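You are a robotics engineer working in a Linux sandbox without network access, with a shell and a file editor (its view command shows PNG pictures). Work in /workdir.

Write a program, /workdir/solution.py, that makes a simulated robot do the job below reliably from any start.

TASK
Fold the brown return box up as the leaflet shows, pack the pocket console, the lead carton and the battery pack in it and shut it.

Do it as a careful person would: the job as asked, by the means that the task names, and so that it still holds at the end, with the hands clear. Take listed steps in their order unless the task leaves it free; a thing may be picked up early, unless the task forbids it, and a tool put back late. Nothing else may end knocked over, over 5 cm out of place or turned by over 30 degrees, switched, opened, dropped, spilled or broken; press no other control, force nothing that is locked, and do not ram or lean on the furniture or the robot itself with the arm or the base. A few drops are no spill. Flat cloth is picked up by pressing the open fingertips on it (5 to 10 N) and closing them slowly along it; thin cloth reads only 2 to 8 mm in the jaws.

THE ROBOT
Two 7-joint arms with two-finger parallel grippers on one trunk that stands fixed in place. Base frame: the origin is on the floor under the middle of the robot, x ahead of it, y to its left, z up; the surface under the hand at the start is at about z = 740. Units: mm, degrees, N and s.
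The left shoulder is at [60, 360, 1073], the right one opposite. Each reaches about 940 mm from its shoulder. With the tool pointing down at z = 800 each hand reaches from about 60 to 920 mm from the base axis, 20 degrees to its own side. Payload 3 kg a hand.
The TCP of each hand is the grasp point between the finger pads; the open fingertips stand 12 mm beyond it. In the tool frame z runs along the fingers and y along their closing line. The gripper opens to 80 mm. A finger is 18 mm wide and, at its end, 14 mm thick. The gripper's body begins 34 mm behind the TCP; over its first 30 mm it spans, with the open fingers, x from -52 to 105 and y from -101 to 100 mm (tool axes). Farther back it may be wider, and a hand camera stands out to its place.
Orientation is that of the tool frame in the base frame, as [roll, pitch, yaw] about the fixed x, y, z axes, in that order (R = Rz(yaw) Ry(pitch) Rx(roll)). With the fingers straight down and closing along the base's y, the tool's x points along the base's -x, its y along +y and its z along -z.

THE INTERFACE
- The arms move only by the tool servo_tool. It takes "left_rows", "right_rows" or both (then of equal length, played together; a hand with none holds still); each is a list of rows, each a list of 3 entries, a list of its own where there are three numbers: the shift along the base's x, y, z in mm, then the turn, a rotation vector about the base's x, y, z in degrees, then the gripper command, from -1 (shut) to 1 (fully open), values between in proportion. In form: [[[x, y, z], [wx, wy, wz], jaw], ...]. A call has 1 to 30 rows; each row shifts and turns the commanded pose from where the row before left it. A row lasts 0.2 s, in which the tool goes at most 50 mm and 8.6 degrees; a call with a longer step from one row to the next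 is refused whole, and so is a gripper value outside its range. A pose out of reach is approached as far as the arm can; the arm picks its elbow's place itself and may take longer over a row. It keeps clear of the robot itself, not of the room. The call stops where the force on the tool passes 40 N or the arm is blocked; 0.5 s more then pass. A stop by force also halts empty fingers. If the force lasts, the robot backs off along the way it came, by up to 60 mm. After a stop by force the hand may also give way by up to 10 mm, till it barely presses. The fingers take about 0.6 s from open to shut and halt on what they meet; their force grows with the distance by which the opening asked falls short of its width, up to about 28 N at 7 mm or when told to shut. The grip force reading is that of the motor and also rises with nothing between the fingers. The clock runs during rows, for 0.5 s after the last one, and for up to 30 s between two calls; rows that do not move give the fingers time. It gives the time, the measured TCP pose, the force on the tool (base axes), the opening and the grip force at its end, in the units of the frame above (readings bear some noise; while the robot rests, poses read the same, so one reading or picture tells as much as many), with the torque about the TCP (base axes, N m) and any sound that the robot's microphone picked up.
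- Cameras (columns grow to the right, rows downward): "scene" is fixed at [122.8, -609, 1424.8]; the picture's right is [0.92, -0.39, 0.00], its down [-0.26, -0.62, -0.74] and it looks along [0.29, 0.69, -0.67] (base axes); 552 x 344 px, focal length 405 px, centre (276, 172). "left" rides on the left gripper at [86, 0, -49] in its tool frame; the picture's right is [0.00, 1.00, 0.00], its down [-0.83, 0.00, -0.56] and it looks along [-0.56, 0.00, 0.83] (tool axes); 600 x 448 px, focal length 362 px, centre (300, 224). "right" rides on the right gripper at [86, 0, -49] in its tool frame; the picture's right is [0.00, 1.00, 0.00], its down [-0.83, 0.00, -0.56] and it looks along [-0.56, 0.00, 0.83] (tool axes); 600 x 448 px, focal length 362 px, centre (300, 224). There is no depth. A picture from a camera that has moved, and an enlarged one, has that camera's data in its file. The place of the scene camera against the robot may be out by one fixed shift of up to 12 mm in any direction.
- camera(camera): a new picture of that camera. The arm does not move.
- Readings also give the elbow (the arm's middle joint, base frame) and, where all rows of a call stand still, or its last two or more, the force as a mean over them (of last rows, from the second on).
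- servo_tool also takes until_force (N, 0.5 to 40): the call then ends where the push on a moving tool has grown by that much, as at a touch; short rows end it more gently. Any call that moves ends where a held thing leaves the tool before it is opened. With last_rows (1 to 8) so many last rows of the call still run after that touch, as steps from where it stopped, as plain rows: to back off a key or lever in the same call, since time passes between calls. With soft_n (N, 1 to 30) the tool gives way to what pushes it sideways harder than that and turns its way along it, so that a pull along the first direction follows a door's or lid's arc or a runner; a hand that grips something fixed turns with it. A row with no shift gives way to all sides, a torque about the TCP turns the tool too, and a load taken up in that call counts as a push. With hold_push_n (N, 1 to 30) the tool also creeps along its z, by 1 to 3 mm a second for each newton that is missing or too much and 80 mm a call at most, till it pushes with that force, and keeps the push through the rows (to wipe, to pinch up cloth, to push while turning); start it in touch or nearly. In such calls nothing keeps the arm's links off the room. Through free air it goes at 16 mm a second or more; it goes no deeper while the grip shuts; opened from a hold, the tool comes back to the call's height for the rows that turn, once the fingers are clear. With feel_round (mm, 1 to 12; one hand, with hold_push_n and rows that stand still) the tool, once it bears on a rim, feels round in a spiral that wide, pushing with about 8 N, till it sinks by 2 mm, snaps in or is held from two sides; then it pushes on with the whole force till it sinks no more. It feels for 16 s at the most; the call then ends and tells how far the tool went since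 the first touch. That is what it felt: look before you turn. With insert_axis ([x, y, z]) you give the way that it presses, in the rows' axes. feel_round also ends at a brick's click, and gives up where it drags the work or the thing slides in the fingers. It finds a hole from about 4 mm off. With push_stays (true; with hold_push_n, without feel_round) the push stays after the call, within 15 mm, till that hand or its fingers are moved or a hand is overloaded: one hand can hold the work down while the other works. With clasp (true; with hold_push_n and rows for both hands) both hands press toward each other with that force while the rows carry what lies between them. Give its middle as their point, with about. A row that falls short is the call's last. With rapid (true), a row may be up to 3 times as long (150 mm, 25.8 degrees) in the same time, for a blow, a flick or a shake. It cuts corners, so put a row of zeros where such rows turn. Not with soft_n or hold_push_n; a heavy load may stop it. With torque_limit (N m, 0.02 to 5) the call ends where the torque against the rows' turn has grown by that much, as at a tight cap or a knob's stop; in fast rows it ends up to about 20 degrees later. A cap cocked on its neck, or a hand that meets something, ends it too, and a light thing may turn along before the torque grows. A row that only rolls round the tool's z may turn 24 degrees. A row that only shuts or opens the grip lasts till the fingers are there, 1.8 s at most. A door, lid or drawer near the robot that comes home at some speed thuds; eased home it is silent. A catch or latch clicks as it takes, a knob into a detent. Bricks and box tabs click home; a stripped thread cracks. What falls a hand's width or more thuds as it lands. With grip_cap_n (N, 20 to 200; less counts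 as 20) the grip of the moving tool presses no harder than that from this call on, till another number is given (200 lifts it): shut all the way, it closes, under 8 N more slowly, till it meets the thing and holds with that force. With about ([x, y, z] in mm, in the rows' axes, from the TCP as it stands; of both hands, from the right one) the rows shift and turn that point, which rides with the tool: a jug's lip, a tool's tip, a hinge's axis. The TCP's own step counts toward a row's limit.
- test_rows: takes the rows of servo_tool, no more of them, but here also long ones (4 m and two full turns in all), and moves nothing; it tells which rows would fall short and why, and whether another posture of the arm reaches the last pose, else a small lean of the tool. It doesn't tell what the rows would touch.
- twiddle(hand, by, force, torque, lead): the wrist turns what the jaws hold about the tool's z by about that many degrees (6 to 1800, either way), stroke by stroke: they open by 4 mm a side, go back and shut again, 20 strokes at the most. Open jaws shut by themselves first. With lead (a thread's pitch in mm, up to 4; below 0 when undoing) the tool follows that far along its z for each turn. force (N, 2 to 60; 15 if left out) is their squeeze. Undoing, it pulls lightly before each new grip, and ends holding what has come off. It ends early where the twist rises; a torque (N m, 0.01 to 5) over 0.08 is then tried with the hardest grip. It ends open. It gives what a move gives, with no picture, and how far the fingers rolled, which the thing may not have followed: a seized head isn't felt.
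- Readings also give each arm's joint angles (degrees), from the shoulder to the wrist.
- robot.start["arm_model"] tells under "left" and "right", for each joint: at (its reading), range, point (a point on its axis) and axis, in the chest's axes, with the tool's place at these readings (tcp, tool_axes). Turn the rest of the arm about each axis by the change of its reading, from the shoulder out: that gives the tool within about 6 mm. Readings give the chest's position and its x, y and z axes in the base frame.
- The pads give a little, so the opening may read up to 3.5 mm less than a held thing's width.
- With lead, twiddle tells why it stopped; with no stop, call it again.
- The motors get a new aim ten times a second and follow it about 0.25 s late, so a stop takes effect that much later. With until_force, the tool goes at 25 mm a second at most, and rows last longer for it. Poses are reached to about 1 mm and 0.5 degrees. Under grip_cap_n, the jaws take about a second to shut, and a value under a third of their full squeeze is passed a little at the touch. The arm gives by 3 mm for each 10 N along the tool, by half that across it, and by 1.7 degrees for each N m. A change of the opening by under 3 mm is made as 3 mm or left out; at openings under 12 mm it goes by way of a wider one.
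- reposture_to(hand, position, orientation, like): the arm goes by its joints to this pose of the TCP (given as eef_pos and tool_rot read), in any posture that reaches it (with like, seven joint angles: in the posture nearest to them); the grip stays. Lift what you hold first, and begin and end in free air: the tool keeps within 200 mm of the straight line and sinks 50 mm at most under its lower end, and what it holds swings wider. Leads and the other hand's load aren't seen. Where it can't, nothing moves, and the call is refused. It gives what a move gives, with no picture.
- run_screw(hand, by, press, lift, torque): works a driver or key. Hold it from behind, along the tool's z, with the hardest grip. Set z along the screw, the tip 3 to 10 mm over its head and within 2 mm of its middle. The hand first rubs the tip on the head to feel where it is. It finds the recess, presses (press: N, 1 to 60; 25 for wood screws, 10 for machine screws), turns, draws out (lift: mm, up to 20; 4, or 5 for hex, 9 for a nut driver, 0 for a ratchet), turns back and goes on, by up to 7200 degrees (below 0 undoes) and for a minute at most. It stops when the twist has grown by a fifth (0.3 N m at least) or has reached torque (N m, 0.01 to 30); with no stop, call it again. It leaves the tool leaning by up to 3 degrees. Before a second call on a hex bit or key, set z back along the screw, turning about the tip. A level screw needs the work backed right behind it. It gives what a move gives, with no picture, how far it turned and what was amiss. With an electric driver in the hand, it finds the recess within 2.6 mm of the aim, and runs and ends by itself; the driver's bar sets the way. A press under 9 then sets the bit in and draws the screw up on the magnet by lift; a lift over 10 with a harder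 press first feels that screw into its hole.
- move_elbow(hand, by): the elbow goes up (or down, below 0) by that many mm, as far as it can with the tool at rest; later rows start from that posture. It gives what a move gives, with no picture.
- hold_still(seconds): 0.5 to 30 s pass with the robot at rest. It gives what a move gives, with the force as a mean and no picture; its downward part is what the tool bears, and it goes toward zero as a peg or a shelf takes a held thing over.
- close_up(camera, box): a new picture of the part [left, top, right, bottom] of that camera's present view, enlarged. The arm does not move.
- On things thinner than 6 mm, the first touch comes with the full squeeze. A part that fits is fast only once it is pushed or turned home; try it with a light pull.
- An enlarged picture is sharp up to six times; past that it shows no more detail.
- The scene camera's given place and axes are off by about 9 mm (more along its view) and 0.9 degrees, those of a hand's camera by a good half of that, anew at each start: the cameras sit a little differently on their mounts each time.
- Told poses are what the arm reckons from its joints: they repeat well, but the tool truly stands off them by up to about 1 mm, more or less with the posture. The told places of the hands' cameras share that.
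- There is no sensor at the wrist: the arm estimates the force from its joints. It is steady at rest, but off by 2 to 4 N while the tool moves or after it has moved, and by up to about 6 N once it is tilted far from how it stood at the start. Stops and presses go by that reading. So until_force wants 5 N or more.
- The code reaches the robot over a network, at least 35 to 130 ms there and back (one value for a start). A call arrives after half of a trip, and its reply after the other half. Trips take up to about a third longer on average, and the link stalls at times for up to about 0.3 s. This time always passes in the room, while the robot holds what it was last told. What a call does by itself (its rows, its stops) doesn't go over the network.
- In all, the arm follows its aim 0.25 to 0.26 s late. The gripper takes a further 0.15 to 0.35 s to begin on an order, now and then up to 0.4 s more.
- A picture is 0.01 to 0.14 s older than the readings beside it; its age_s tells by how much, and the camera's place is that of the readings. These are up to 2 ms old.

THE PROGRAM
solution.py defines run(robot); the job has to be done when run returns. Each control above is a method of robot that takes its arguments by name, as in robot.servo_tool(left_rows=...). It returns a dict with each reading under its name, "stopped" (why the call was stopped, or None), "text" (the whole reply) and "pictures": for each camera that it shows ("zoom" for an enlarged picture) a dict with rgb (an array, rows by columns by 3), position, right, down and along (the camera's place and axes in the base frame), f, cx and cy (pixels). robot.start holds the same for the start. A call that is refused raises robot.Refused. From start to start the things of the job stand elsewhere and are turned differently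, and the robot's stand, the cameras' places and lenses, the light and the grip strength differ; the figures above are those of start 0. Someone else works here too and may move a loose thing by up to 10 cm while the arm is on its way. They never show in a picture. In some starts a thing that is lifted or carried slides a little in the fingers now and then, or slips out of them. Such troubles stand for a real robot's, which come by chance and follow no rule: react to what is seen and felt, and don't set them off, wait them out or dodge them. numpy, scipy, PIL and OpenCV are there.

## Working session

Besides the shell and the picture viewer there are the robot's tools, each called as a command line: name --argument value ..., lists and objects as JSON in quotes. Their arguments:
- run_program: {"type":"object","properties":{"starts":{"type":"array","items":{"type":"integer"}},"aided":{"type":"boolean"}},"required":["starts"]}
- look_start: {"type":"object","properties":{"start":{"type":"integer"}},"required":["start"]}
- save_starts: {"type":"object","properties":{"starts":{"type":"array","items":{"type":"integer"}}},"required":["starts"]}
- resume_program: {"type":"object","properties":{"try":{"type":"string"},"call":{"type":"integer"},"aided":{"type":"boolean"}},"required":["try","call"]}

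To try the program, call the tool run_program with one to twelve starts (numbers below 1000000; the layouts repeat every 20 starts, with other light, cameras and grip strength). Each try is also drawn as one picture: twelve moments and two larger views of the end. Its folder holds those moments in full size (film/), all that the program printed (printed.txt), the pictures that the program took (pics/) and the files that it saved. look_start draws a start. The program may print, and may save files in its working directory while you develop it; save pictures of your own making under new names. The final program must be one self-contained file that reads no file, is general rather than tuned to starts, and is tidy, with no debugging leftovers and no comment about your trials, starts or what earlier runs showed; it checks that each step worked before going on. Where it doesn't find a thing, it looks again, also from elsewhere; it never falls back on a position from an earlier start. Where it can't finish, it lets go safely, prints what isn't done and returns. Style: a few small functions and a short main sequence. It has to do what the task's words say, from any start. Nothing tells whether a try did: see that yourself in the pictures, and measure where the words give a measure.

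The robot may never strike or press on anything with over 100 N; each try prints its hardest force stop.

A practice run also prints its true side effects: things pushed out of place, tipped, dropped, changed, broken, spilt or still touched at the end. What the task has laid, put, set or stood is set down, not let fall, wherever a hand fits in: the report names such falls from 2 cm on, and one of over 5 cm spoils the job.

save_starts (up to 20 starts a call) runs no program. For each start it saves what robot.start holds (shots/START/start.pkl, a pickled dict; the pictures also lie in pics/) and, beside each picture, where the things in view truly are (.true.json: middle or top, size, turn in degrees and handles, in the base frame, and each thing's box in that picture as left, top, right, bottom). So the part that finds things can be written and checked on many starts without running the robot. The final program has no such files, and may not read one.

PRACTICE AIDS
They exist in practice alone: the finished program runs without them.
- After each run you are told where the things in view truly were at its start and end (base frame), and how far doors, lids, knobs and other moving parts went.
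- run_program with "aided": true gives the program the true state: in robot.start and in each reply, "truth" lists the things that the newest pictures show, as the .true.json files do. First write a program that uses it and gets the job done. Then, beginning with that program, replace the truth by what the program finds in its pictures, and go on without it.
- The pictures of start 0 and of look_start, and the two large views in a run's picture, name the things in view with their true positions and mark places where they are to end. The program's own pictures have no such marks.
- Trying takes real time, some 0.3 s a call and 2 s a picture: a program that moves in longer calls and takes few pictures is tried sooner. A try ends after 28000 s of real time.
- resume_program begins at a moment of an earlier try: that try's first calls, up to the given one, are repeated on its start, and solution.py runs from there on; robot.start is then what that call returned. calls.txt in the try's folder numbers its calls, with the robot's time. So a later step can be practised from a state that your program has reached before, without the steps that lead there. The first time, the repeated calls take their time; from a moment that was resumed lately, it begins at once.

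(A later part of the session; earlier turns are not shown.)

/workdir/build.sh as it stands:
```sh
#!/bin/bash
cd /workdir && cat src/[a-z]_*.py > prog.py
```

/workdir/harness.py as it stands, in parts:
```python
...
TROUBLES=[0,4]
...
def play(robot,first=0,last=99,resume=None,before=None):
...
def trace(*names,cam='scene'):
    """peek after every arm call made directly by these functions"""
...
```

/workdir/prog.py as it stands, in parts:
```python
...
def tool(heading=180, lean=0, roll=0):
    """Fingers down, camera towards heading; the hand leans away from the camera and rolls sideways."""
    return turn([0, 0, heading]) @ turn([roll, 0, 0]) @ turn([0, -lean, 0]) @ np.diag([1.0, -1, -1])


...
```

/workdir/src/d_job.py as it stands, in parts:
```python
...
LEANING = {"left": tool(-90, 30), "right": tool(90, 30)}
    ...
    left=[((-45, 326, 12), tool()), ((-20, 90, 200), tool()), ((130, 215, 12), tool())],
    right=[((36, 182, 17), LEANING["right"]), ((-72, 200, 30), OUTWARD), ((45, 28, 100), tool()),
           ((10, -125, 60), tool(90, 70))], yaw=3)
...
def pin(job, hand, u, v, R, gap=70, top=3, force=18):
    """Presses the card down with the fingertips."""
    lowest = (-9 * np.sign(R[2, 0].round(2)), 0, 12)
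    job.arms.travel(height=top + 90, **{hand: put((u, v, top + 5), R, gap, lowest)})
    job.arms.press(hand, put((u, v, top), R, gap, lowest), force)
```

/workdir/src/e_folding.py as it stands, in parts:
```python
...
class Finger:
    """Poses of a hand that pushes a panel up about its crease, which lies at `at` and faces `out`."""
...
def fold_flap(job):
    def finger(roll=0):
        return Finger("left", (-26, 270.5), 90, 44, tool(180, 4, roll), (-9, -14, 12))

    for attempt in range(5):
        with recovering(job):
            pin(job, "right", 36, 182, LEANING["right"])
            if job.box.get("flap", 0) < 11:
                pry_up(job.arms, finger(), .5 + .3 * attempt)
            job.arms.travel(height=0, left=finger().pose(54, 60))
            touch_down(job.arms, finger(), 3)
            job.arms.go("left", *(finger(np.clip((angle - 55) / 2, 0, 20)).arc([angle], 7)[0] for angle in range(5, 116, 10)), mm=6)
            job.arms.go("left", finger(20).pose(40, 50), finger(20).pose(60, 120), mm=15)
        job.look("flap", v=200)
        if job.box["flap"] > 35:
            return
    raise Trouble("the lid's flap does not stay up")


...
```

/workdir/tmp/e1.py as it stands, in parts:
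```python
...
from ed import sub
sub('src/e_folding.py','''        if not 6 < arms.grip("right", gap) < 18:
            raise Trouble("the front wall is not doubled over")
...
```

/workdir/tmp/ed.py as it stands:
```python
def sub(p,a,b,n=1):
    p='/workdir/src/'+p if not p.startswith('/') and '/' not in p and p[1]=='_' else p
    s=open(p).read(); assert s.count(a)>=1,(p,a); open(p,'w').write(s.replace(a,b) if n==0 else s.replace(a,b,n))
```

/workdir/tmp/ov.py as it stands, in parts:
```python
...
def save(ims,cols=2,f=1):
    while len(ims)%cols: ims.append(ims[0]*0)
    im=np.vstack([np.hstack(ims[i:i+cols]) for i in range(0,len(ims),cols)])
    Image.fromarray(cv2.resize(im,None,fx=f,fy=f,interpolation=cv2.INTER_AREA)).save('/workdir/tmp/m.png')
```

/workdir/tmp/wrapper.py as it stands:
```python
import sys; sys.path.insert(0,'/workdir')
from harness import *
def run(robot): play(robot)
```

```bash
cd /workdir && ./l; python3 tmp/arm.py all $(ls runs | tail -1) | grep -E "overbend|back_wall.*pin" | cut -c1-150
```

```text
/workdir/runs/108_start37
== 7 crease the wings from call 249
#269 (431,44,4) ns=90 fs=90 front=90 top=92(88) inner=87(92) flap=56
#293 fw=34(30)
#306 overbend:702 l:(115,220,31) F(2,1,-1) o64 r:(-45,180,18) F(-1,-3,24) o50 nw=32 (-1,1)
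#310 overbend:704 l:(38,220,44) F(9,0,1) o64 r:(-45,180,18) F(-2,-3,25) o50 fw=133 (-1,1)
#312 overbend:705 l:(29,220,32) F(5,-1,4) o64 r:(-45,180,18) F(-2,-3,25) o50 fw=159 (-1,1)
#314 overbend:706 l:(29,220,31) F(5,-1,3) o64 r:(-45,180,18) F(-2,-3,25) o50  (-1,1)
#316 overbend:707 l:(91,220,116) F(3,-1,0) o64 r:(-45,180,18) F(-2,-2,24) o50 fw=94 (-1,1)
#322 
#327 overbend:702 l:(92,232,33) F(-0,1,14) o3 r:(-161,194,29) F(-0,-1,-0) o0 fw=89 (-1,0)
#331 overbend:704 l:(94,232,33) F(4,-0,12) o3 r:(-85,193,40) F(-7,-2,1) o0 nw=134 fw=92 (3,-0)
#333 overbend:705 l:(94,232,33) F(4,-1,12) o3 r:(-75,194,28) F(-5,-2,3) o0 nw=157 (3,-0)
#335 overbend:706 l:(94,232,33) F(4,-0,12) o3 r:(-75,194,28) F(-4,-1,3) o0  (3,-0)
#337 overbend:707 l:(94,232,33) F(4,-0,13) o3 r:(-136,194,112) F(0,-0,1) o0 nw=93 (3,-0)
#344 fw=90
== 8 fold the back wall from call 344
#368 back=35 lid=7 flap=38
== 9 end at call 368
303 servo_ <overbend:702> (26,28,-20,133,73,42,38) (81,47,-21,106,111,32,55) sw -47 62 gap 52 hand-cam y 445 flange
304 move_e <overbend:702/lift_elbow:268> (4,26,2,134,64,33,42) (81,47,-21,106,111,32,55) sw 5 62 gap 57 hand-cam y 457 elbow
305 servo_ <overbend:702> (4,26,2,134,64,33,42) (81,47,-21,106,111,32,55) sw 4 62 gap 59 hand-cam y 457 elbow
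307 servo_ <overbend:703/touch_down:672> (4,27,2,134,65,32,41) (81,47,-21,106,111,32,55) sw 6 62 gap 59 hand-cam y 457 elbow
308 servo_ <overbend:703/touch_down:673> (4,28,3,134,66,32,40) (81,47,-21,106,111,32,55) sw 6 62 gap 60 hand-cam y 457 elbow
309 servo_ <overbend:704> (4,17,5,148,72,30,35) (81,47,-21,106,111,32,55) sw 8 62 gap 10 hand-cam y 456 elbow
311 servo_ <overbend:705> (4,19,6,148,76,29,32) (81,47,-21,106,111,32,55) sw 10 62 gap 17 hand-cam y 455 elbow
313 hold_s <overbend:706/wait:294> (4,19,6,148,76,29,32) (81,47,-21,106,111,32,55) sw 10 62 gap 16 hand-cam y 454 elbow
315 servo_ <overbend:707> (5,10,1,143,56,37,53) (81,47,-21,106,111,32,55) sw 1 62 gap 8 hand-cam y 462 elbow
326 servo_ <overbend:702> (3,23,7,141,56,20,50) (80,39,-7,116,27,18,-45) sw 14 20 gap 67 hand-hand y 455 elbow
328 servo_ <overbend:703/touch_down:672> (3,23,7,141,56,20,50) (80,40,-8,115,27,18,-44) sw 14 22 gap 65 hand-hand y 455 elbow
329 servo_ <overbend:703/touch_down:673> (3,23,7,141,56,20,49) (80,40,-8,114,27,18,-44) sw 15 21 gap 64 hand-hand y 455 elbow
330 servo_ <overbend:704> (2,23,8,141,57,20,48) (74,41,-8,108,24,24,-48) sw 15 22 gap 22 hand-hand y 455 elbow
332 servo_ <overbend:705> (2,23,8,141,57,20,48) (72,43,-8,106,24,24,-49) sw 15 21 gap 18 hand-hand y 455 elbow
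334 hold_s <overbend:706/wait:294> (2,23,8,141,57,20,48) (72,43,-8,106,24,24,-49) sw 15 21 gap 18 hand-hand y 455 elbow
336 servo_ <overbend:707> (2,23,8,141,57,20,49) (81,29,-12,116,20,28,-41) sw 15 25 gap 23 hand-hand y 455 elbow
349 servo_ <fold_back_wall:949/pin:651> (8,-16,2,140,6,79,12) (67,18,-20,144,144,30,23) sw -3 32 gap 188 hand-cam y 472 elbow
350 servo_ <fold_back_wall:949/pin:652> (8,-16,2,140,6,79,12) (68,19,-20,143,146,31,22) sw -3 34 gap 220 hand-cam y 472 elbow
351 servo_ <fold_back_wall:949/pin:652> (8,-16,2,140,6,79,12) (68,19,-20,143,146,31,22) sw -3 34 gap 220 hand-cam y 472 elbow
```

```bash
cd /workdir && python3 tmp/arm.py all 107_start37 | awk '$1>=270 && $1<=335' | grep -E "overbend:70[457]|pry_up:69[367]" | cut -c1-150; cat > solution.py <<'E'
import sys; sys.path.insert(0,'/workdir')
from harness import *
def run(robot):
    TROUBLES[1]=9
    play(robot,6,8,resume='105_start14',before=lambda job: trace('pry_up','catch_edge'))
E
```

```text
282 servo_ <pry_up:693> (26,23,-19,139,73,39,37) (41,48,24,103,95,7,46) sw -38 -70 gap 29 hand-cam y 442 flange
286 servo_ <pry_up:696> (28,20,-20,143,73,38,37) (41,48,24,103,94,7,46) sw -35 -70 gap 16 hand-cam y 440 flange
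287 servo_ <pry_up:697> (26,22,-20,137,68,41,41) (41,48,24,103,94,7,46) sw -39 -70 gap 41 hand-cam y 444 flange
326 servo_ <overbend:704> (-19,23,26,143,62,23,40) (79,46,-19,106,109,31,55) sw 52 56 gap 27 hand-cam y 507 elbow
327 servo_ <overbend:705> (-19,25,26,143,64,21,38) (79,46,-19,106,109,31,55) sw 57 56 gap 28 hand-cam y 504 elbow
329 servo_ <overbend:707> (-15,15,20,137,49,33,56) (79,46,-19,106,109,31,55) sw 27 56 gap 30 hand-cam y 500 elbow
```

resume_program --try "105_start14" --call 234 --aided true

```text
start 14: the program ran to its end; ended at 705 s after 140 calls; force stops 0; side effects: none; picture: runs/109_start14/film.png
truly, at the start (base frame, mm): brown return box middle [445.0, 69.0, 741.0], turned 27.0 degrees; pocket console middle [549.0, -270.0, 757.0], turned -177.0 degrees; brown return box inside top [444.0, 71.0, 743.0], turned 27.0 degrees; lead carton middle [549.0, -360.0, 758.0], turned 176.0 degrees; battery pack middle [549.0, -445.0, 756.0], turned -174.0 degrees; box leaflet middle [731.0, 131.0, 873.0], turned -87.0 degrees; order board middle [549.0, -350.0, 744.0], turned -180.0 degrees; brown return box right front ear middle [600.0, 32.0, 741.0], turned to -0.0 degrees (shut 90.0, open 0.0); brown return box right side middle [554.0, 124.0, 741.0], turned to 0.0 degrees (shut 90.0, open 0.0); brown return box wall top middle [504.0, -48.0, 741.0], turned to -0.0 degrees (shut 90.0, open 0.0); brown return box front wall middle [491.0, -22.0, 741.0], turned to -0.0 degrees (shut 90.0, open 0.0); brown return box inner wall middle [517.0, -73.0, 741.0], turned to -0.0 degrees (shut 90.0, open 0.0); brown return box right back ear middle [508.0, 215.0, 741.0], turned to 0.0 degrees (shut 90.0, open 0.0);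 yellow cloth middle [749.0, -413.0, 766.0], its own corners [[750.0, -431.0, 741.0], [741.0, -308.0, 741.0], [727.0, -493.0, 755.0], [770.0, -527.0, 741.0]], 20% lying open; brown return box left front ear middle [382.0, -77.0, 741.0], turned to -0.0 degrees (shut 90.0, open 0.0); red power lead middle [577.0, -624.0, 743.0]
truly, at the end (base frame, mm): brown return box middle [431.0, -16.0, 742.0], turned 4.0 degrees; pocket console middle [549.0, -270.0, 757.0], turned -177.0 degrees; brown return box inside top [431.0, -14.0, 743.0], turned 4.0 degrees; lead carton middle [549.0, -360.0, 758.0], turned 176.0 degrees; battery pack middle [549.0, -445.0, 756.0], turned -174.0 degrees; brown return box wall top middle [437.0, -89.0, 792.0], turned to 92.6 degrees (shut 90.0, open 0.0); brown return box inner wall middle [436.0, -86.0, 767.0], turned to 86.6 degrees (shut 90.0, open 0.0); brown return box front wall middle [437.0, -93.0, 767.0], turned to 89.5 degrees (shut 90.0, open 0.0); brown return box left front ear middle [370.0, -94.0, 767.0], turned to 89.6 degrees (shut 90.0, open 0.0); brown return box left side middle [335.0, -23.0, 767.0], turned to 89.7 degrees (shut 90.0, open 0.0); brown return box right side middle [528.0, -9.0, 767.0], turned to 89.7 degrees (shut 90.0, open 0.0); brown return box left back ear middle [357.0, 55.0, 767.0], turned to 83.9 degrees (shut 90.0, open 0.0); brown return box right back ear middle [493.0, 67.0, 767.0], turned to 80.9 degrees (shut 90.0, open 0.0); brown return box left lid wing middle [325.0, 179.0, 761.0], turned to 91.8 degrees (shut 90.0, open 0.0); brown return box back wall middle [423.0, 86.0, 742.0], turned to -0.0 degrees (shut 90.0, open 0.0); brown return box right lid wing middle [508.0, 193.0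, 761.0], turned to 89.9 degrees (shut 90.0, open 0.0)
truly, parts that move: brown return box right front ear turns from 90 (shut) to 0 (open) degrees: -0 at the start, -57.7 to 144.7 on the way, 89.6 at the end; brown return box right side turns from 90 (shut) to 0 (open) degrees: 0 at the start, 0 to 154.4 on the way, 89.7 at the end; brown return box wall top turns from 90 (shut) to 0 (open) degrees: -0 at the start, -0.2 to 94.2 on the way, 92.6 at the end; brown return box front wall turns from 90 (shut) to 0 (open) degrees: -0 at the start, -0.4 to 90.5 on the way, 89.5 at the end; brown return box inner wall turns from 90 (shut) to 0 (open) degrees: -0 at the start, -0 to 105.2 on the way, 86.6 at the end; brown return box right back ear turns from 90 (shut) to 0 (open) degrees: 0 at the start, -55.3 to 145.1 on the way, 80.9 at the end; brown return box left front ear turns from 90 (shut) to 0 (open) degrees: -0 at the start, -28.2 to 145.4 on the way, 89.6 at the end; brown return box back wall turns from 90 (shut) to 0 (open) degrees: -0 at the start, -1.2 to 0.2 on the way, -0 at the end
```

```bash
cd /workdir && ./l 200 24;  grep -v "pry_up\|catch_edge" runs/$(ls runs | tail -1)/log.txt | tail -8; python3 tmp/arm.py all $(ls runs | tail -1) | grep -E "fold_flap:9(1[6789]|20)|flap.*pry" | cut -c1-150
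```

```text
/workdir/runs/109_start14
== 6 crease the flap from call 235
#244 catch_edge:679 l:(-34,337,28) F(0,-2,-0) o0 r:(37,183,18) F(-4,-4,22) o70 ns=90 fs=90 ffe=90 nbe=84 fbe=81 inner=86 (-0,0)
#248 catch_edge:681 l:(-34,333,13) F(-1,1,2) o0 r:(37,183,18) F(-4,-4,23) o70  (-0,0)
#250 catch_edge:684 l:(-34,326,13) F(-0,8,3) o0 r:(37,183,18) F(-4,-4,23) o70  (-0,0)
#252 pry_up:693 l:(-35,318,38) F(2,8,0) o0 r:(37,183,18) F(-4,-5,23) o70 flap=36 (1,-1)
#254 pry_up:694 l:(-34,337,40) F(0,-0,-0) o0 r:(37,183,18) F(-3,-5,23) o70 flap=12 (1,-1)
#258 pry_up:696 l:(-35,298,46) F(1,2,-0) o0 r:(37,183,18) F(-2,-5,23) o70 flap=70 (2,-1)
#260 pry_up:697 l:(-35,337,55) F(1,-2,0) o0 r:(37,183,18) F(-3,-5,22) o70 flap=33 (2,-1)
#274 (430,-16,4) front=90 top=93(88) flap=56
== 7 crease the wings from call 274
#282 catch_edge:679 l:(50,228,17) F(-5,-0,24) o30 r:(-157,194,28) F(-0,0,0) o0  (-1,-0)
#286 catch_edge:681 l:(50,228,17) F(-5,-0,24) o30 r:(-154,194,14) F(-1,1,-1) o0  (-1,-0)
#288 catch_edge:684 l:(50,228,17) F(-5,-0,23) o30 r:(-147,193,13) F(-7,-2,2) o0  (-1,-0)
#290 catch_edge:684 l:(51,228,17) F(-3,-0,23) o30 r:(-146,193,13) F(-10,-3,2) o0  (0,-0)
#292 pry_up:693 l:(52,228,17) F(0,-1,22) o30 r:(-138,193,36) F(-6,-1,-2) o0 nw=32 (2,-0)
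#294 pry_up:694 l:(52,228,17) F(-0,-1,22) o30 r:(-157,193,40) F(0,1,-1) o0 nw=10 (2,-0)
#298 pry_up:696 l:(52,228,17) F(-0,-1,23) o30 r:(-119,193,48) F(-3,0,1) o0 nw=68 (2,-0)
#300 pry_up:697 l:(52,228,17) F(0,-1,22) o30 r:(-158,193,56) F(-0,-0,-1) o0 nw=32 (2,-0)
#305 
#316 catch_edge:679 l:(104,220,32) F(1,1,1) o80 r:(-45,180,18) F(-5,-3,18) o50  (0,1)
#320 catch_edge:681 l:(101,221,18) F(3,1,2) o80 r:(-45,180,18) F(-5,-3,18) o50  (0,1)
#322 catch_edge:684 l:(95,222,17) F(11,1,-0) o80 r:(-45,180,18) F(-3,-1,18) o50  (0,1)
#324 pry_up:693 l:(83,221,42) F(1,-0,0) o80 r:(-46,180,18) F(-4,-2,18) o50 fw=10 (0,1)
#326 pry_up:694 l:(105,222,44) F(-0,-1,-0) o80 r:(-46,180,18) F(-5,-2,18) o50  (0,1)
== 6 crease the flap from call 235
#274 (430,-16,4) front=90 top=93(88) flap=56
== 7 crease the wings from call 274
#305 
#338 
#358 fw=94
#374 nw=92 fw=90
== 8 end at call 374
251 servo_ <fold_flap:916/pry_up:693> (19,11,-5,165,13,8,4) (37,46,19,108,53,9,83) sw -6 -57 gap 24 hand-cam y 435 elbow
253 servo_ <fold_flap:916/pry_up:694> (16,10,-5,166,13,8,1) (37,46,19,108,53,9,83) sw -6 -57 gap 30 hand-cam y 444 elbow
257 servo_ <fold_flap:916/pry_up:696> (20,9,-4,165,10,10,10) (37,46,19,108,53,9,83) sw -3 -56 gap 19 hand-cam y 433 elbow
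259 servo_ <fold_flap:916/pry_up:697> (16,6,-7,167,8,11,5) (37,46,19,108,53,9,83) sw -4 -56 gap 27 hand-cam y 452 elbow
261 servo_ <fold_flap:917> (16,1,-9,168,3,15,8) (37,46,19,108,53,9,83) sw -1 -56 gap 29 hand-cam y 462 elbow
262 servo_ <fold_flap:918/touch_down:672> (12,15,-0,165,14,4,-0) (37,46,19,108,53,9,83) sw -1 -56 gap 26 hand-cam y 455 elbow
263 servo_ <fold_flap:918/touch_down:673> (11,17,0,164,15,3,-0) (37,46,19,108,53,9,83) sw 0 -56 gap 38 hand-cam y 442 elbow
264 servo_ <fold_flap:919> (-67,36,54,160,-60,12,46) (37,46,19,108,53,9,83) sw 168 -56 gap 18 hand-cam y 648 elbow
265 servo_ <fold_flap:920> (-115,41,94,167,-42,34,25) (37,46,19,108,53,9,83) sw 212 -56 gap 20 hand-cam y 681 elbow
```

```bash
cd /workdir && python3 - <<'E'
import sys; sys.path.insert(0,'tmp')
from ed import sub
sub('src/e_folding.py','return Finger("left", (-26, 270.5), 90, 44, tool(180, 4, roll), (-9, -14, 12))','return Finger("left", (-26, 270.5), 90, 44, tool(180, 13, roll), (-9, -14, 12))')
sub('src/e_folding.py','pin(job, "right", 36, 182, LEANING["right"])','pin(job, "right", 52, 182, LEANING["right"])')
sub('src/d_job.py','((36, 182, 17), LEANING["right"])','((52, 182, 17), LEANING["right"])')
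E
./build.sh; cat > solution.py <<'E'
import sys; sys.path.insert(0,'/workdir')
from harness import *
def run(robot):
    TROUBLES[1]=9
    play(robot,6,7,resume='105_start14',before=lambda job: trace('pry_up','catch_edge','fold_flap'))
E
```

```text
(no output)
```

resume_program --try "105_start14" --call 234 --aided true

```text
start 14: the program ran to its end; ended at 523 s after 41 calls; force stops 0; side effects: none; picture: runs/110_start14/film.png
truly, at the start (base frame, mm): brown return box middle [445.0, 69.0, 741.0], turned 27.0 degrees; pocket console middle [549.0, -270.0, 757.0], turned -177.0 degrees; brown return box inside top [444.0, 71.0, 743.0], turned 27.0 degrees; lead carton middle [549.0, -360.0, 758.0], turned 176.0 degrees; battery pack middle [549.0, -445.0, 756.0], turned -174.0 degrees; box leaflet middle [731.0, 131.0, 873.0], turned -87.0 degrees; order board middle [549.0, -350.0, 744.0], turned -180.0 degrees; brown return box right front ear middle [600.0, 32.0, 741.0], turned to -0.0 degrees (shut 90.0, open 0.0); brown return box right side middle [554.0, 124.0, 741.0], turned to 0.0 degrees (shut 90.0, open 0.0); brown return box wall top middle [504.0, -48.0, 741.0], turned to -0.0 degrees (shut 90.0, open 0.0); brown return box front wall middle [491.0, -22.0, 741.0], turned to -0.0 degrees (shut 90.0, open 0.0); brown return box inner wall middle [517.0, -73.0, 741.0], turned to -0.0 degrees (shut 90.0, open 0.0); brown return box right back ear middle [508.0, 215.0, 741.0], turned to 0.0 degrees (shut 90.0, open 0.0); yellow cloth middle [749.0, -413.0, 766.0], its own corners [[750.0, -431.0, 741.0], [741.0, -308.0, 741.0], [727.0, -493.0, 755.0], [770.0, -527.0, 741.0]], 20% lying open; brown return box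 left front ear middle [382.0, -77.0, 741.0], turned to -0.0 degrees (shut 90.0, open 0.0); red power lead middle [577.0, -624.0, 743.0]
truly, at the end (base frame, mm): brown return box middle [431.0, -16.0, 742.0], turned 4.0 degrees; pocket console middle [549.0, -270.0, 757.0], turned -177.0 degrees; brown return box inside top [430.0, -15.0, 743.0], turned 4.0 degrees; lead carton middle [549.0, -360.0, 758.0], turned 176.0 degrees; battery pack middle [549.0, -445.0, 756.0], turned -174.0 degrees; brown return box wall top middle [435.0, -90.0, 792.0], turned to 92.7 degrees (shut 90.0, open 0.0); brown return box inner wall middle [435.0, -86.0, 767.0], turned to 86.5 degrees (shut 90.0, open 0.0); brown return box front wall middle [435.0, -93.0, 767.0], turned to 89.5 degrees (shut 90.0, open 0.0); brown return box left side middle [334.0, -23.0, 767.0], turned to 89.7 degrees (shut 90.0, open 0.0); brown return box right side middle [527.0, -10.0, 767.0], turned to 89.8 degrees (shut 90.0, open 0.0); brown return box left back ear middle [358.0, 55.0, 767.0], turned to 84.0 degrees (shut 90.0, open 0.0); brown return box right back ear middle [494.0, 65.0, 767.0], turned to 80.9 degrees (shut 90.0, open 0.0); brown return box back wall middle [424.0, 86.0, 742.0], turned to -0.0 degrees (shut 90.0, open 0.0); brown return box lid flap middle [413.0, 266.0, 759.0], turned to 54.3 degrees (shut 90.0, open 0.0); brown return box lid middle [418.0, 182.0, 741.0], turned to 0.0 degrees (shut 90.0, open 0.0); brown return box left lid wing middle [307.0, 179.0, 742.0], turned to 0.1 degrees (shut 90.0, open 0.0)
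truly, parts that move: brown return box right front ear turns from 90 (shut) to 0 (open) degrees: -0 at the start, -0 to -0 on the way, -0 at the end; brown return box right side turns from 90 (shut) to 0 (open) degrees: 0 at the start, 0 to 89.8 on the way, 89.8 at the end; brown return box wall top turns from 90 (shut) to 0 (open) degrees: -0 at the start, -0 to 92.7 on the way, 92.7 at the end; brown return box front wall turns from 90 (shut) to 0 (open) degrees: -0 at the start, -0 to 89.5 on the way, 89.5 at the end; brown return box inner wall turns from 90 (shut) to 0 (open) degrees: -0 at the start, -0 to 86.5 on the way, 86.5 at the end; brown return box right back ear turns from 90 (shut) to 0 (open) degrees: 0 at the start, 0 to 80.9 on the way, 80.9 at the end; brown return box left front ear turns from 90 (shut) to 0 (open) degrees: -0 at the start, -0 to 89.6 on the way, 89.6 at the end; brown return box left back ear turns from 90 (shut) to 0 (open) degrees: 84 at the start, 84 to 84 on the way, 84 at the end
```

```bash
cd /workdir && ./l 200 24; python3 tmp/arm.py all $(ls runs | tail -1) | grep -E "fold_flap:9(1[6789]|20)|flap.*pry" | cut -c1-150
```

```text
/workdir/runs/110_start14
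== 6 crease the flap from call 235
#243 catch_edge:679 l:(-31,337,28) F(-0,-1,-1) o0 r:(52,184,18) F(-5,-4,24) o70 ns=90 fs=90 nbe=84 fbe=81 inner=86 (-0,0)
#247 catch_edge:681 l:(-32,333,14) F(-0,-2,-1) o0 r:(52,184,18) F(-5,-4,24) o70  (-0,0)
#249 catch_edge:684 l:(-33,326,14) F(0,7,2) o0 r:(52,184,18) F(-5,-4,25) o70  (1,0)
#251 pry_up:693 l:(-33,318,39) F(2,5,-1) o0 r:(52,184,18) F(-4,-4,24) o70 flap=35 (2,-1)
#253 pry_up:694 l:(-32,337,41) F(0,-1,-1) o0 r:(52,184,18) F(-4,-4,24) o70 flap=12 (2,-1)
#257 pry_up:696 l:(-33,298,47) F(2,2,-1) o0 r:(53,184,18) F(-4,-5,23) o70 flap=70 (3,-1)
#259 pry_up:697 l:(-33,337,56) F(-0,-2,-1) o0 r:(53,184,18) F(-4,-6,24) o70 flap=33 (3,-1)
#262 fold_flap:917 l:(-32,339,74) F(0,-2,-1) o0 r:(53,184,18) F(-4,-5,23) o70  (3,-1)
#266 fold_flap:919 l:(-31,275,45) F(1,3,2) o0 r:(53,184,18) F(-4,-5,23) o70 flap=110 (3,-1)
#268 fold_flap:920 l:(-32,348,129) F(-0,-2,-0) o0 r:(53,184,18) F(-3,-5,23) o70 flap=54 (3,-1)
#275 (431,-16,4) front=90 top=93(88)
== 7 end at call 275
250 servo_ <fold_flap:916/pry_up:693> (8,11,2,160,6,22,8) (38,47,17,106,51,12,84) sw 2 -49 gap 27 hand-cam y 450 elbow
252 servo_ <fold_flap:916/pry_up:694> (6,10,1,161,6,22,5) (38,47,17,106,51,12,84) sw 1 -49 gap 31 hand-cam y 458 elbow
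256 servo_ <fold_flap:916/pry_up:696> (-2,10,14,160,2,23,14) (38,47,17,106,51,12,84) sw 14 -49 gap 23 hand-cam y 459 elbow
258 servo_ <fold_flap:916/pry_up:697> (-6,7,12,161,1,24,8) (38,47,17,106,51,12,84) sw 8 -49 gap 30 hand-cam y 470 elbow
260 servo_ <fold_flap:917> (-6,3,12,162,4,28,6) (38,47,17,106,51,12,84) sw 4 -49 gap 32 hand-cam y 468 elbow
261 servo_ <fold_flap:917> (-6,3,12,162,4,28,6) (38,47,17,106,51,12,84) sw 4 -49 gap 32 hand-cam y 468 elbow
263 servo_ <fold_flap:918/touch_down:672> (-4,15,10,160,-2,18,11) (38,47,17,106,51,12,84) sw 14 -49 gap 38 hand-cam y 474 elbow
264 servo_ <fold_flap:918/touch_down:673> (-4,16,9,159,-3,18,11) (38,47,17,106,51,12,84) sw 15 -49 gap 40 hand-cam y 473 elbow
265 servo_ <fold_flap:919> (-39,17,48,159,28,20,-17) (38,47,17,106,51,12,84) sw 72 -49 gap 21 hand-cam y 517 elbow
267 servo_ <fold_flap:920> (-47,-10,48,160,39,47,-32) (38,47,17,106,51,12,84) sw -43 -49 gap 26 hand-cam y 501 elbow
```

```bash
cd /workdir && ls tmp/*.png | head -40; ls pics | head; grep -l zoom runs/00*/calls.txt 2>/dev/null | head; ls runs/00[1-3]*/pics | grep -i zoom | head
```

```text
tmp/m.png
tmp/m2.png
tmp/o.png
tmp/scenes0.png
tmp/scenes1.pngls: cannot access 'runs/00[1-3]*/pics': No such file or directory
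```

```bash
cd /workdir && ls runs | head -5; ls runs/106_start37/pics | head -14; python3 - <<'E'
from PIL import Image
im=Image.open('/workdir/runs/106_start37/film/00_0s.png'); print(im.size)
import glob
fs=sorted(glob.glob('/workdir/runs/106_start37/pics/*.png'))[:9]
ims=[Image.open(f).resize((400,299)) for f in fs]
M=Image.new('RGB',(1200,897))
for i,m in enumerate(ims): M.paste(m,(400*(i%3),299*(i//3)))
M.save('/workdir/tmp/m.png'); print(fs)
E
```

```text
003_start0
004_start0
005_start18
006_start18
007_start5
000_left.json
000_left.png
000_right.json
000_right.png
000_scene.json
000_scene.png
003_left.json
003_left.png
004_right.json
004_right.png
008_left.json
008_left.png
009_right.json
009_right.png
(640, 400)
['/workdir/runs/106_start37/pics/000_left.png', '/workdir/runs/106_start37/pics/000_right.png', '/workdir/runs/106_start37/pics/000_scene.png', '/workdir/runs/106_start37/pics/003_left.png', '/workdir/runs/106_start37/pics/004_right.png', '/workdir/runs/106_start37/pics/008_left.png', '/workdir/runs/106_start37/pics/009_right.png', '/workdir/runs/106_start37/pics/013_left.png', '/workdir/runs/106_start37/pics/015_left.png']
```

View /workdir/tmp/m.png

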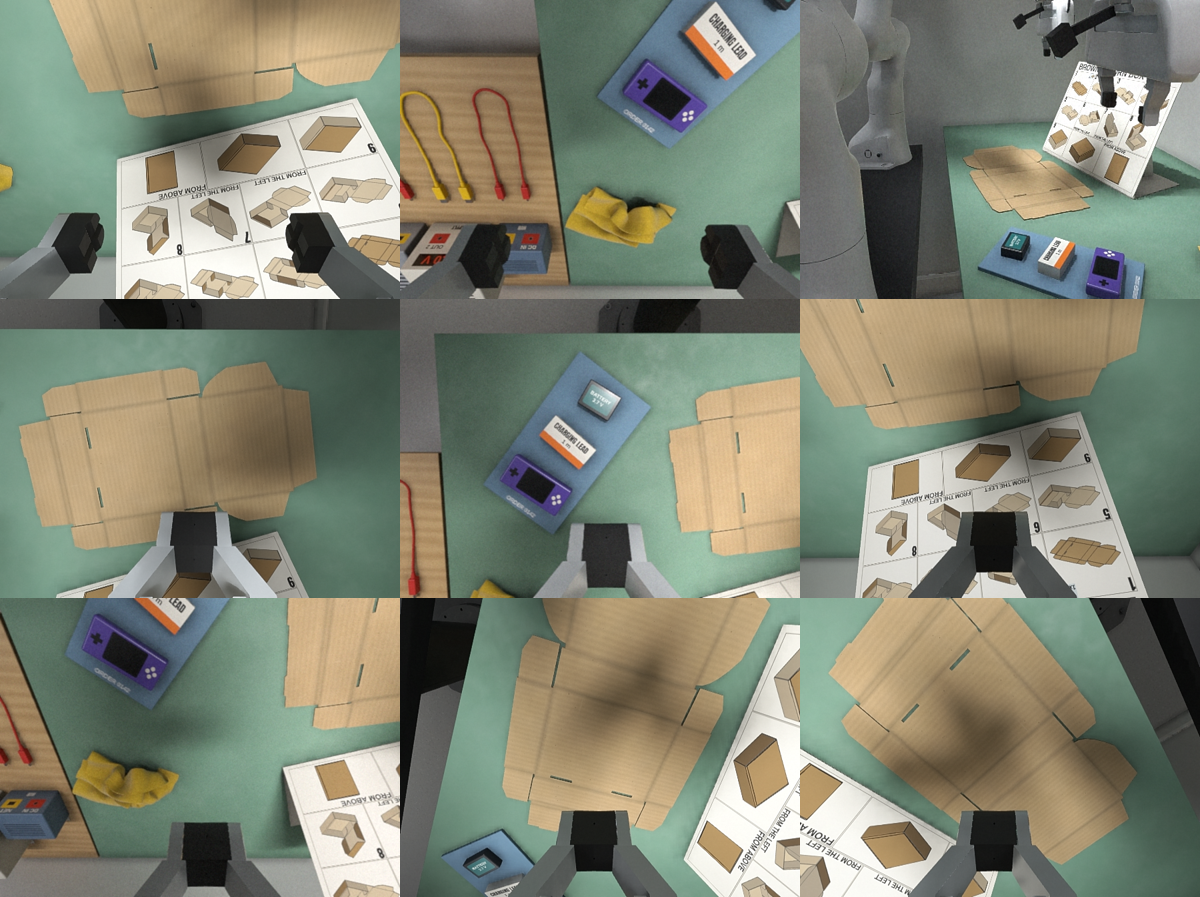

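```bash
cd /workdir && ls runs/003_start0/pics runs/004_start0/pics | head -20; find runs -name "*zoom*.png" | head
```

```text
runs/097_start12/pics/529_zoom.pngls: cannot access 'runs/003_start0/pics': No such file or directory
ls: cannot access 'runs/004_start0/pics': No such file or directory
```

```bash
cd /workdir && cat > solution.py <<'E'
import numpy as np
def run(robot):
    p=robot.camera(camera='scene')['pictures']['scene']
    q=(np.array([731,131,873.])-p['position'])@np.array([p['right'],p['down'],p['along']]).T
    x,y=p['f']*q[:2]/q[2]+[p['cx'],p['cy']]
    robot.close_up(camera='scene',box=[int(x-95),int(y-85),int(x+95),int(y+85)])
    raise SystemExit
E
```

```text
(no output)
```

resume_program --try "105_start14" --call 234

```text
start 14: the program ran to its end; ended at 459 s after 2 calls; force stops 0; side effects: none; picture: runs/111_start14/film.png
truly, at the start (base frame, mm): brown return box middle [445.0, 69.0, 741.0], turned 27.0 degrees; pocket console middle [549.0, -270.0, 757.0], turned -177.0 degrees; brown return box inside top [444.0, 71.0, 743.0], turned 27.0 degrees; lead carton middle [549.0, -360.0, 758.0], turned 176.0 degrees; battery pack middle [549.0, -445.0, 756.0], turned -174.0 degrees; box leaflet middle [731.0, 131.0, 873.0], turned -87.0 degrees; order board middle [549.0, -350.0, 744.0], turned -180.0 degrees; brown return box right front ear middle [600.0, 32.0, 741.0], turned to -0.0 degrees (shut 90.0, open 0.0); brown return box right side middle [554.0, 124.0, 741.0], turned to 0.0 degrees (shut 90.0, open 0.0); brown return box wall top middle [504.0, -48.0, 741.0], turned to -0.0 degrees (shut 90.0, open 0.0); brown return box front wall middle [491.0, -22.0, 741.0], turned to -0.0 degrees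 (shut 90.0, open 0.0); brown return box inner wall middle [517.0, -73.0, 741.0], turned to -0.0 degrees (shut 90.0, open 0.0); brown return box right back ear middle [508.0, 215.0, 741.0], turned to 0.0 degrees (shut 90.0, open 0.0); yellow cloth middle [749.0, -413.0, 766.0], its own corners [[750.0, -431.0, 741.0], [741.0, -308.0, 741.0], [727.0, -493.0, 755.0], [770.0, -527.0, 741.0]], 20% lying open; brown return box left front ear middle [382.0, -77.0, 741.0], turned to -0.0 degrees (shut 90.0, open 0.0); red power lead middle [577.0, -624.0, 743.0]
truly, at the end (base frame, mm): brown return box middle [428.0, -15.0, 742.0], turned 3.0 degrees; pocket console middle [549.0, -270.0, 757.0], turned -177.0 degrees; brown return box inside top [428.0, -14.0, 743.0], turned 3.0 degrees; lead carton middle [549.0, -360.0, 758.0], turned 176.0 degrees; battery pack middle [549.0, -445.0, 756.0], turned -174.0 degrees; brown return box wall top middle [432.0, -89.0, 792.0], turned to 92.7 degrees (shut 90.0, open 0.0); brown return box front wall middle [432.0, -92.0, 767.0], turned to 89.5 degrees (shut 90.0, open 0.0); brown return box inner wall middle [432.0, -85.0, 767.0], turned to 86.5 degrees (shut 90.0, open 0.0); brown return box left front ear middle [365.0, -92.0, 767.0], turned to 89.6 degrees (shut 90.0, open 0.0); brown return box left back ear middle [356.0, 57.0, 767.0], turned to 84.0 degrees (shut 90.0, open 0.0); brown return box right back ear middle [492.0, 66.0, 767.0], turned to 80.9 degrees (shut 90.0, open 0.0); brown return box left side middle [331.0, -21.0, 767.0], turned to 89.7 degrees (shut 90.0, open 0.0); brown return box back wall middle [422.0, 87.0, 742.0], turned to -0.0 degrees (shut 90.0, open 0.0); brown return box right side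 middle [524.0, -10.0, 767.0], turned to 89.8 degrees (shut 90.0, open 0.0); order board middle [549.0, -350.0, 744.0], turned -180.0 degrees; brown return box lid middle [417.0, 184.0, 741.0], turned to 0.0 degrees (shut 90.0, open 0.0)
truly, parts that move: brown return box right front ear turns from 90 (shut) to 0 (open) degrees: -0 at the start, -0 to -0 on the way, -0 at the end; brown return box right side turns from 90 (shut) to 0 (open) degrees: 0 at the start, 0 to 89.8 on the way, 89.8 at the end; brown return box wall top turns from 90 (shut) to 0 (open) degrees: -0 at the start, -0 to 92.7 on the way, 92.7 at the end; brown return box front wall turns from 90 (shut) to 0 (open) degrees: -0 at the start, -0 to 89.5 on the way, 89.5 at the end; brown return box inner wall turns from 90 (shut) to 0 (open) degrees: -0 at the start, -0 to 86.5 on the way, 86.5 at the end; brown return box right back ear turns from 90 (shut) to 0 (open) degrees: 0 at the start, 0 to 80.9 on the way, 80.9 at the end; brown return box left front ear turns from 90 (shut) to 0 (open) degrees: -0 at the start, -0 to 89.6 on the way, 89.6 at the end; brown return box left back ear turns from 90 (shut) to 0 (open) degrees: 84 at the start, 84 to 84 on the way, 84 at the end
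```

```bash
cd /workdir && cp $(ls -d runs/* | tail -1)/pics/*zoom.png tmp/m.png
```

```text
(no output)
```

View /workdir/tmp/m.png

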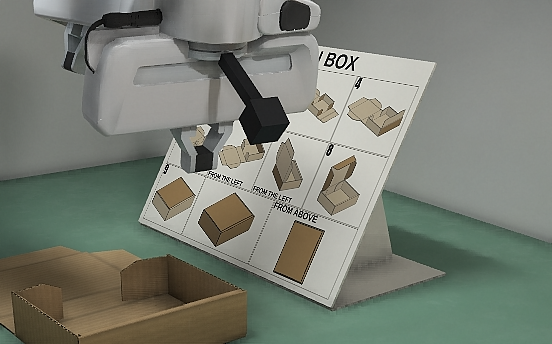

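```bash
cd /workdir && cat > solution.py <<'E'
import sys; sys.path.insert(0,'/workdir')
from harness import *
def run(robot):
    TROUBLES[1]=9
    play(robot)
E
cp solution.py tmp/wrapper.py
```

```text
(no output)
```

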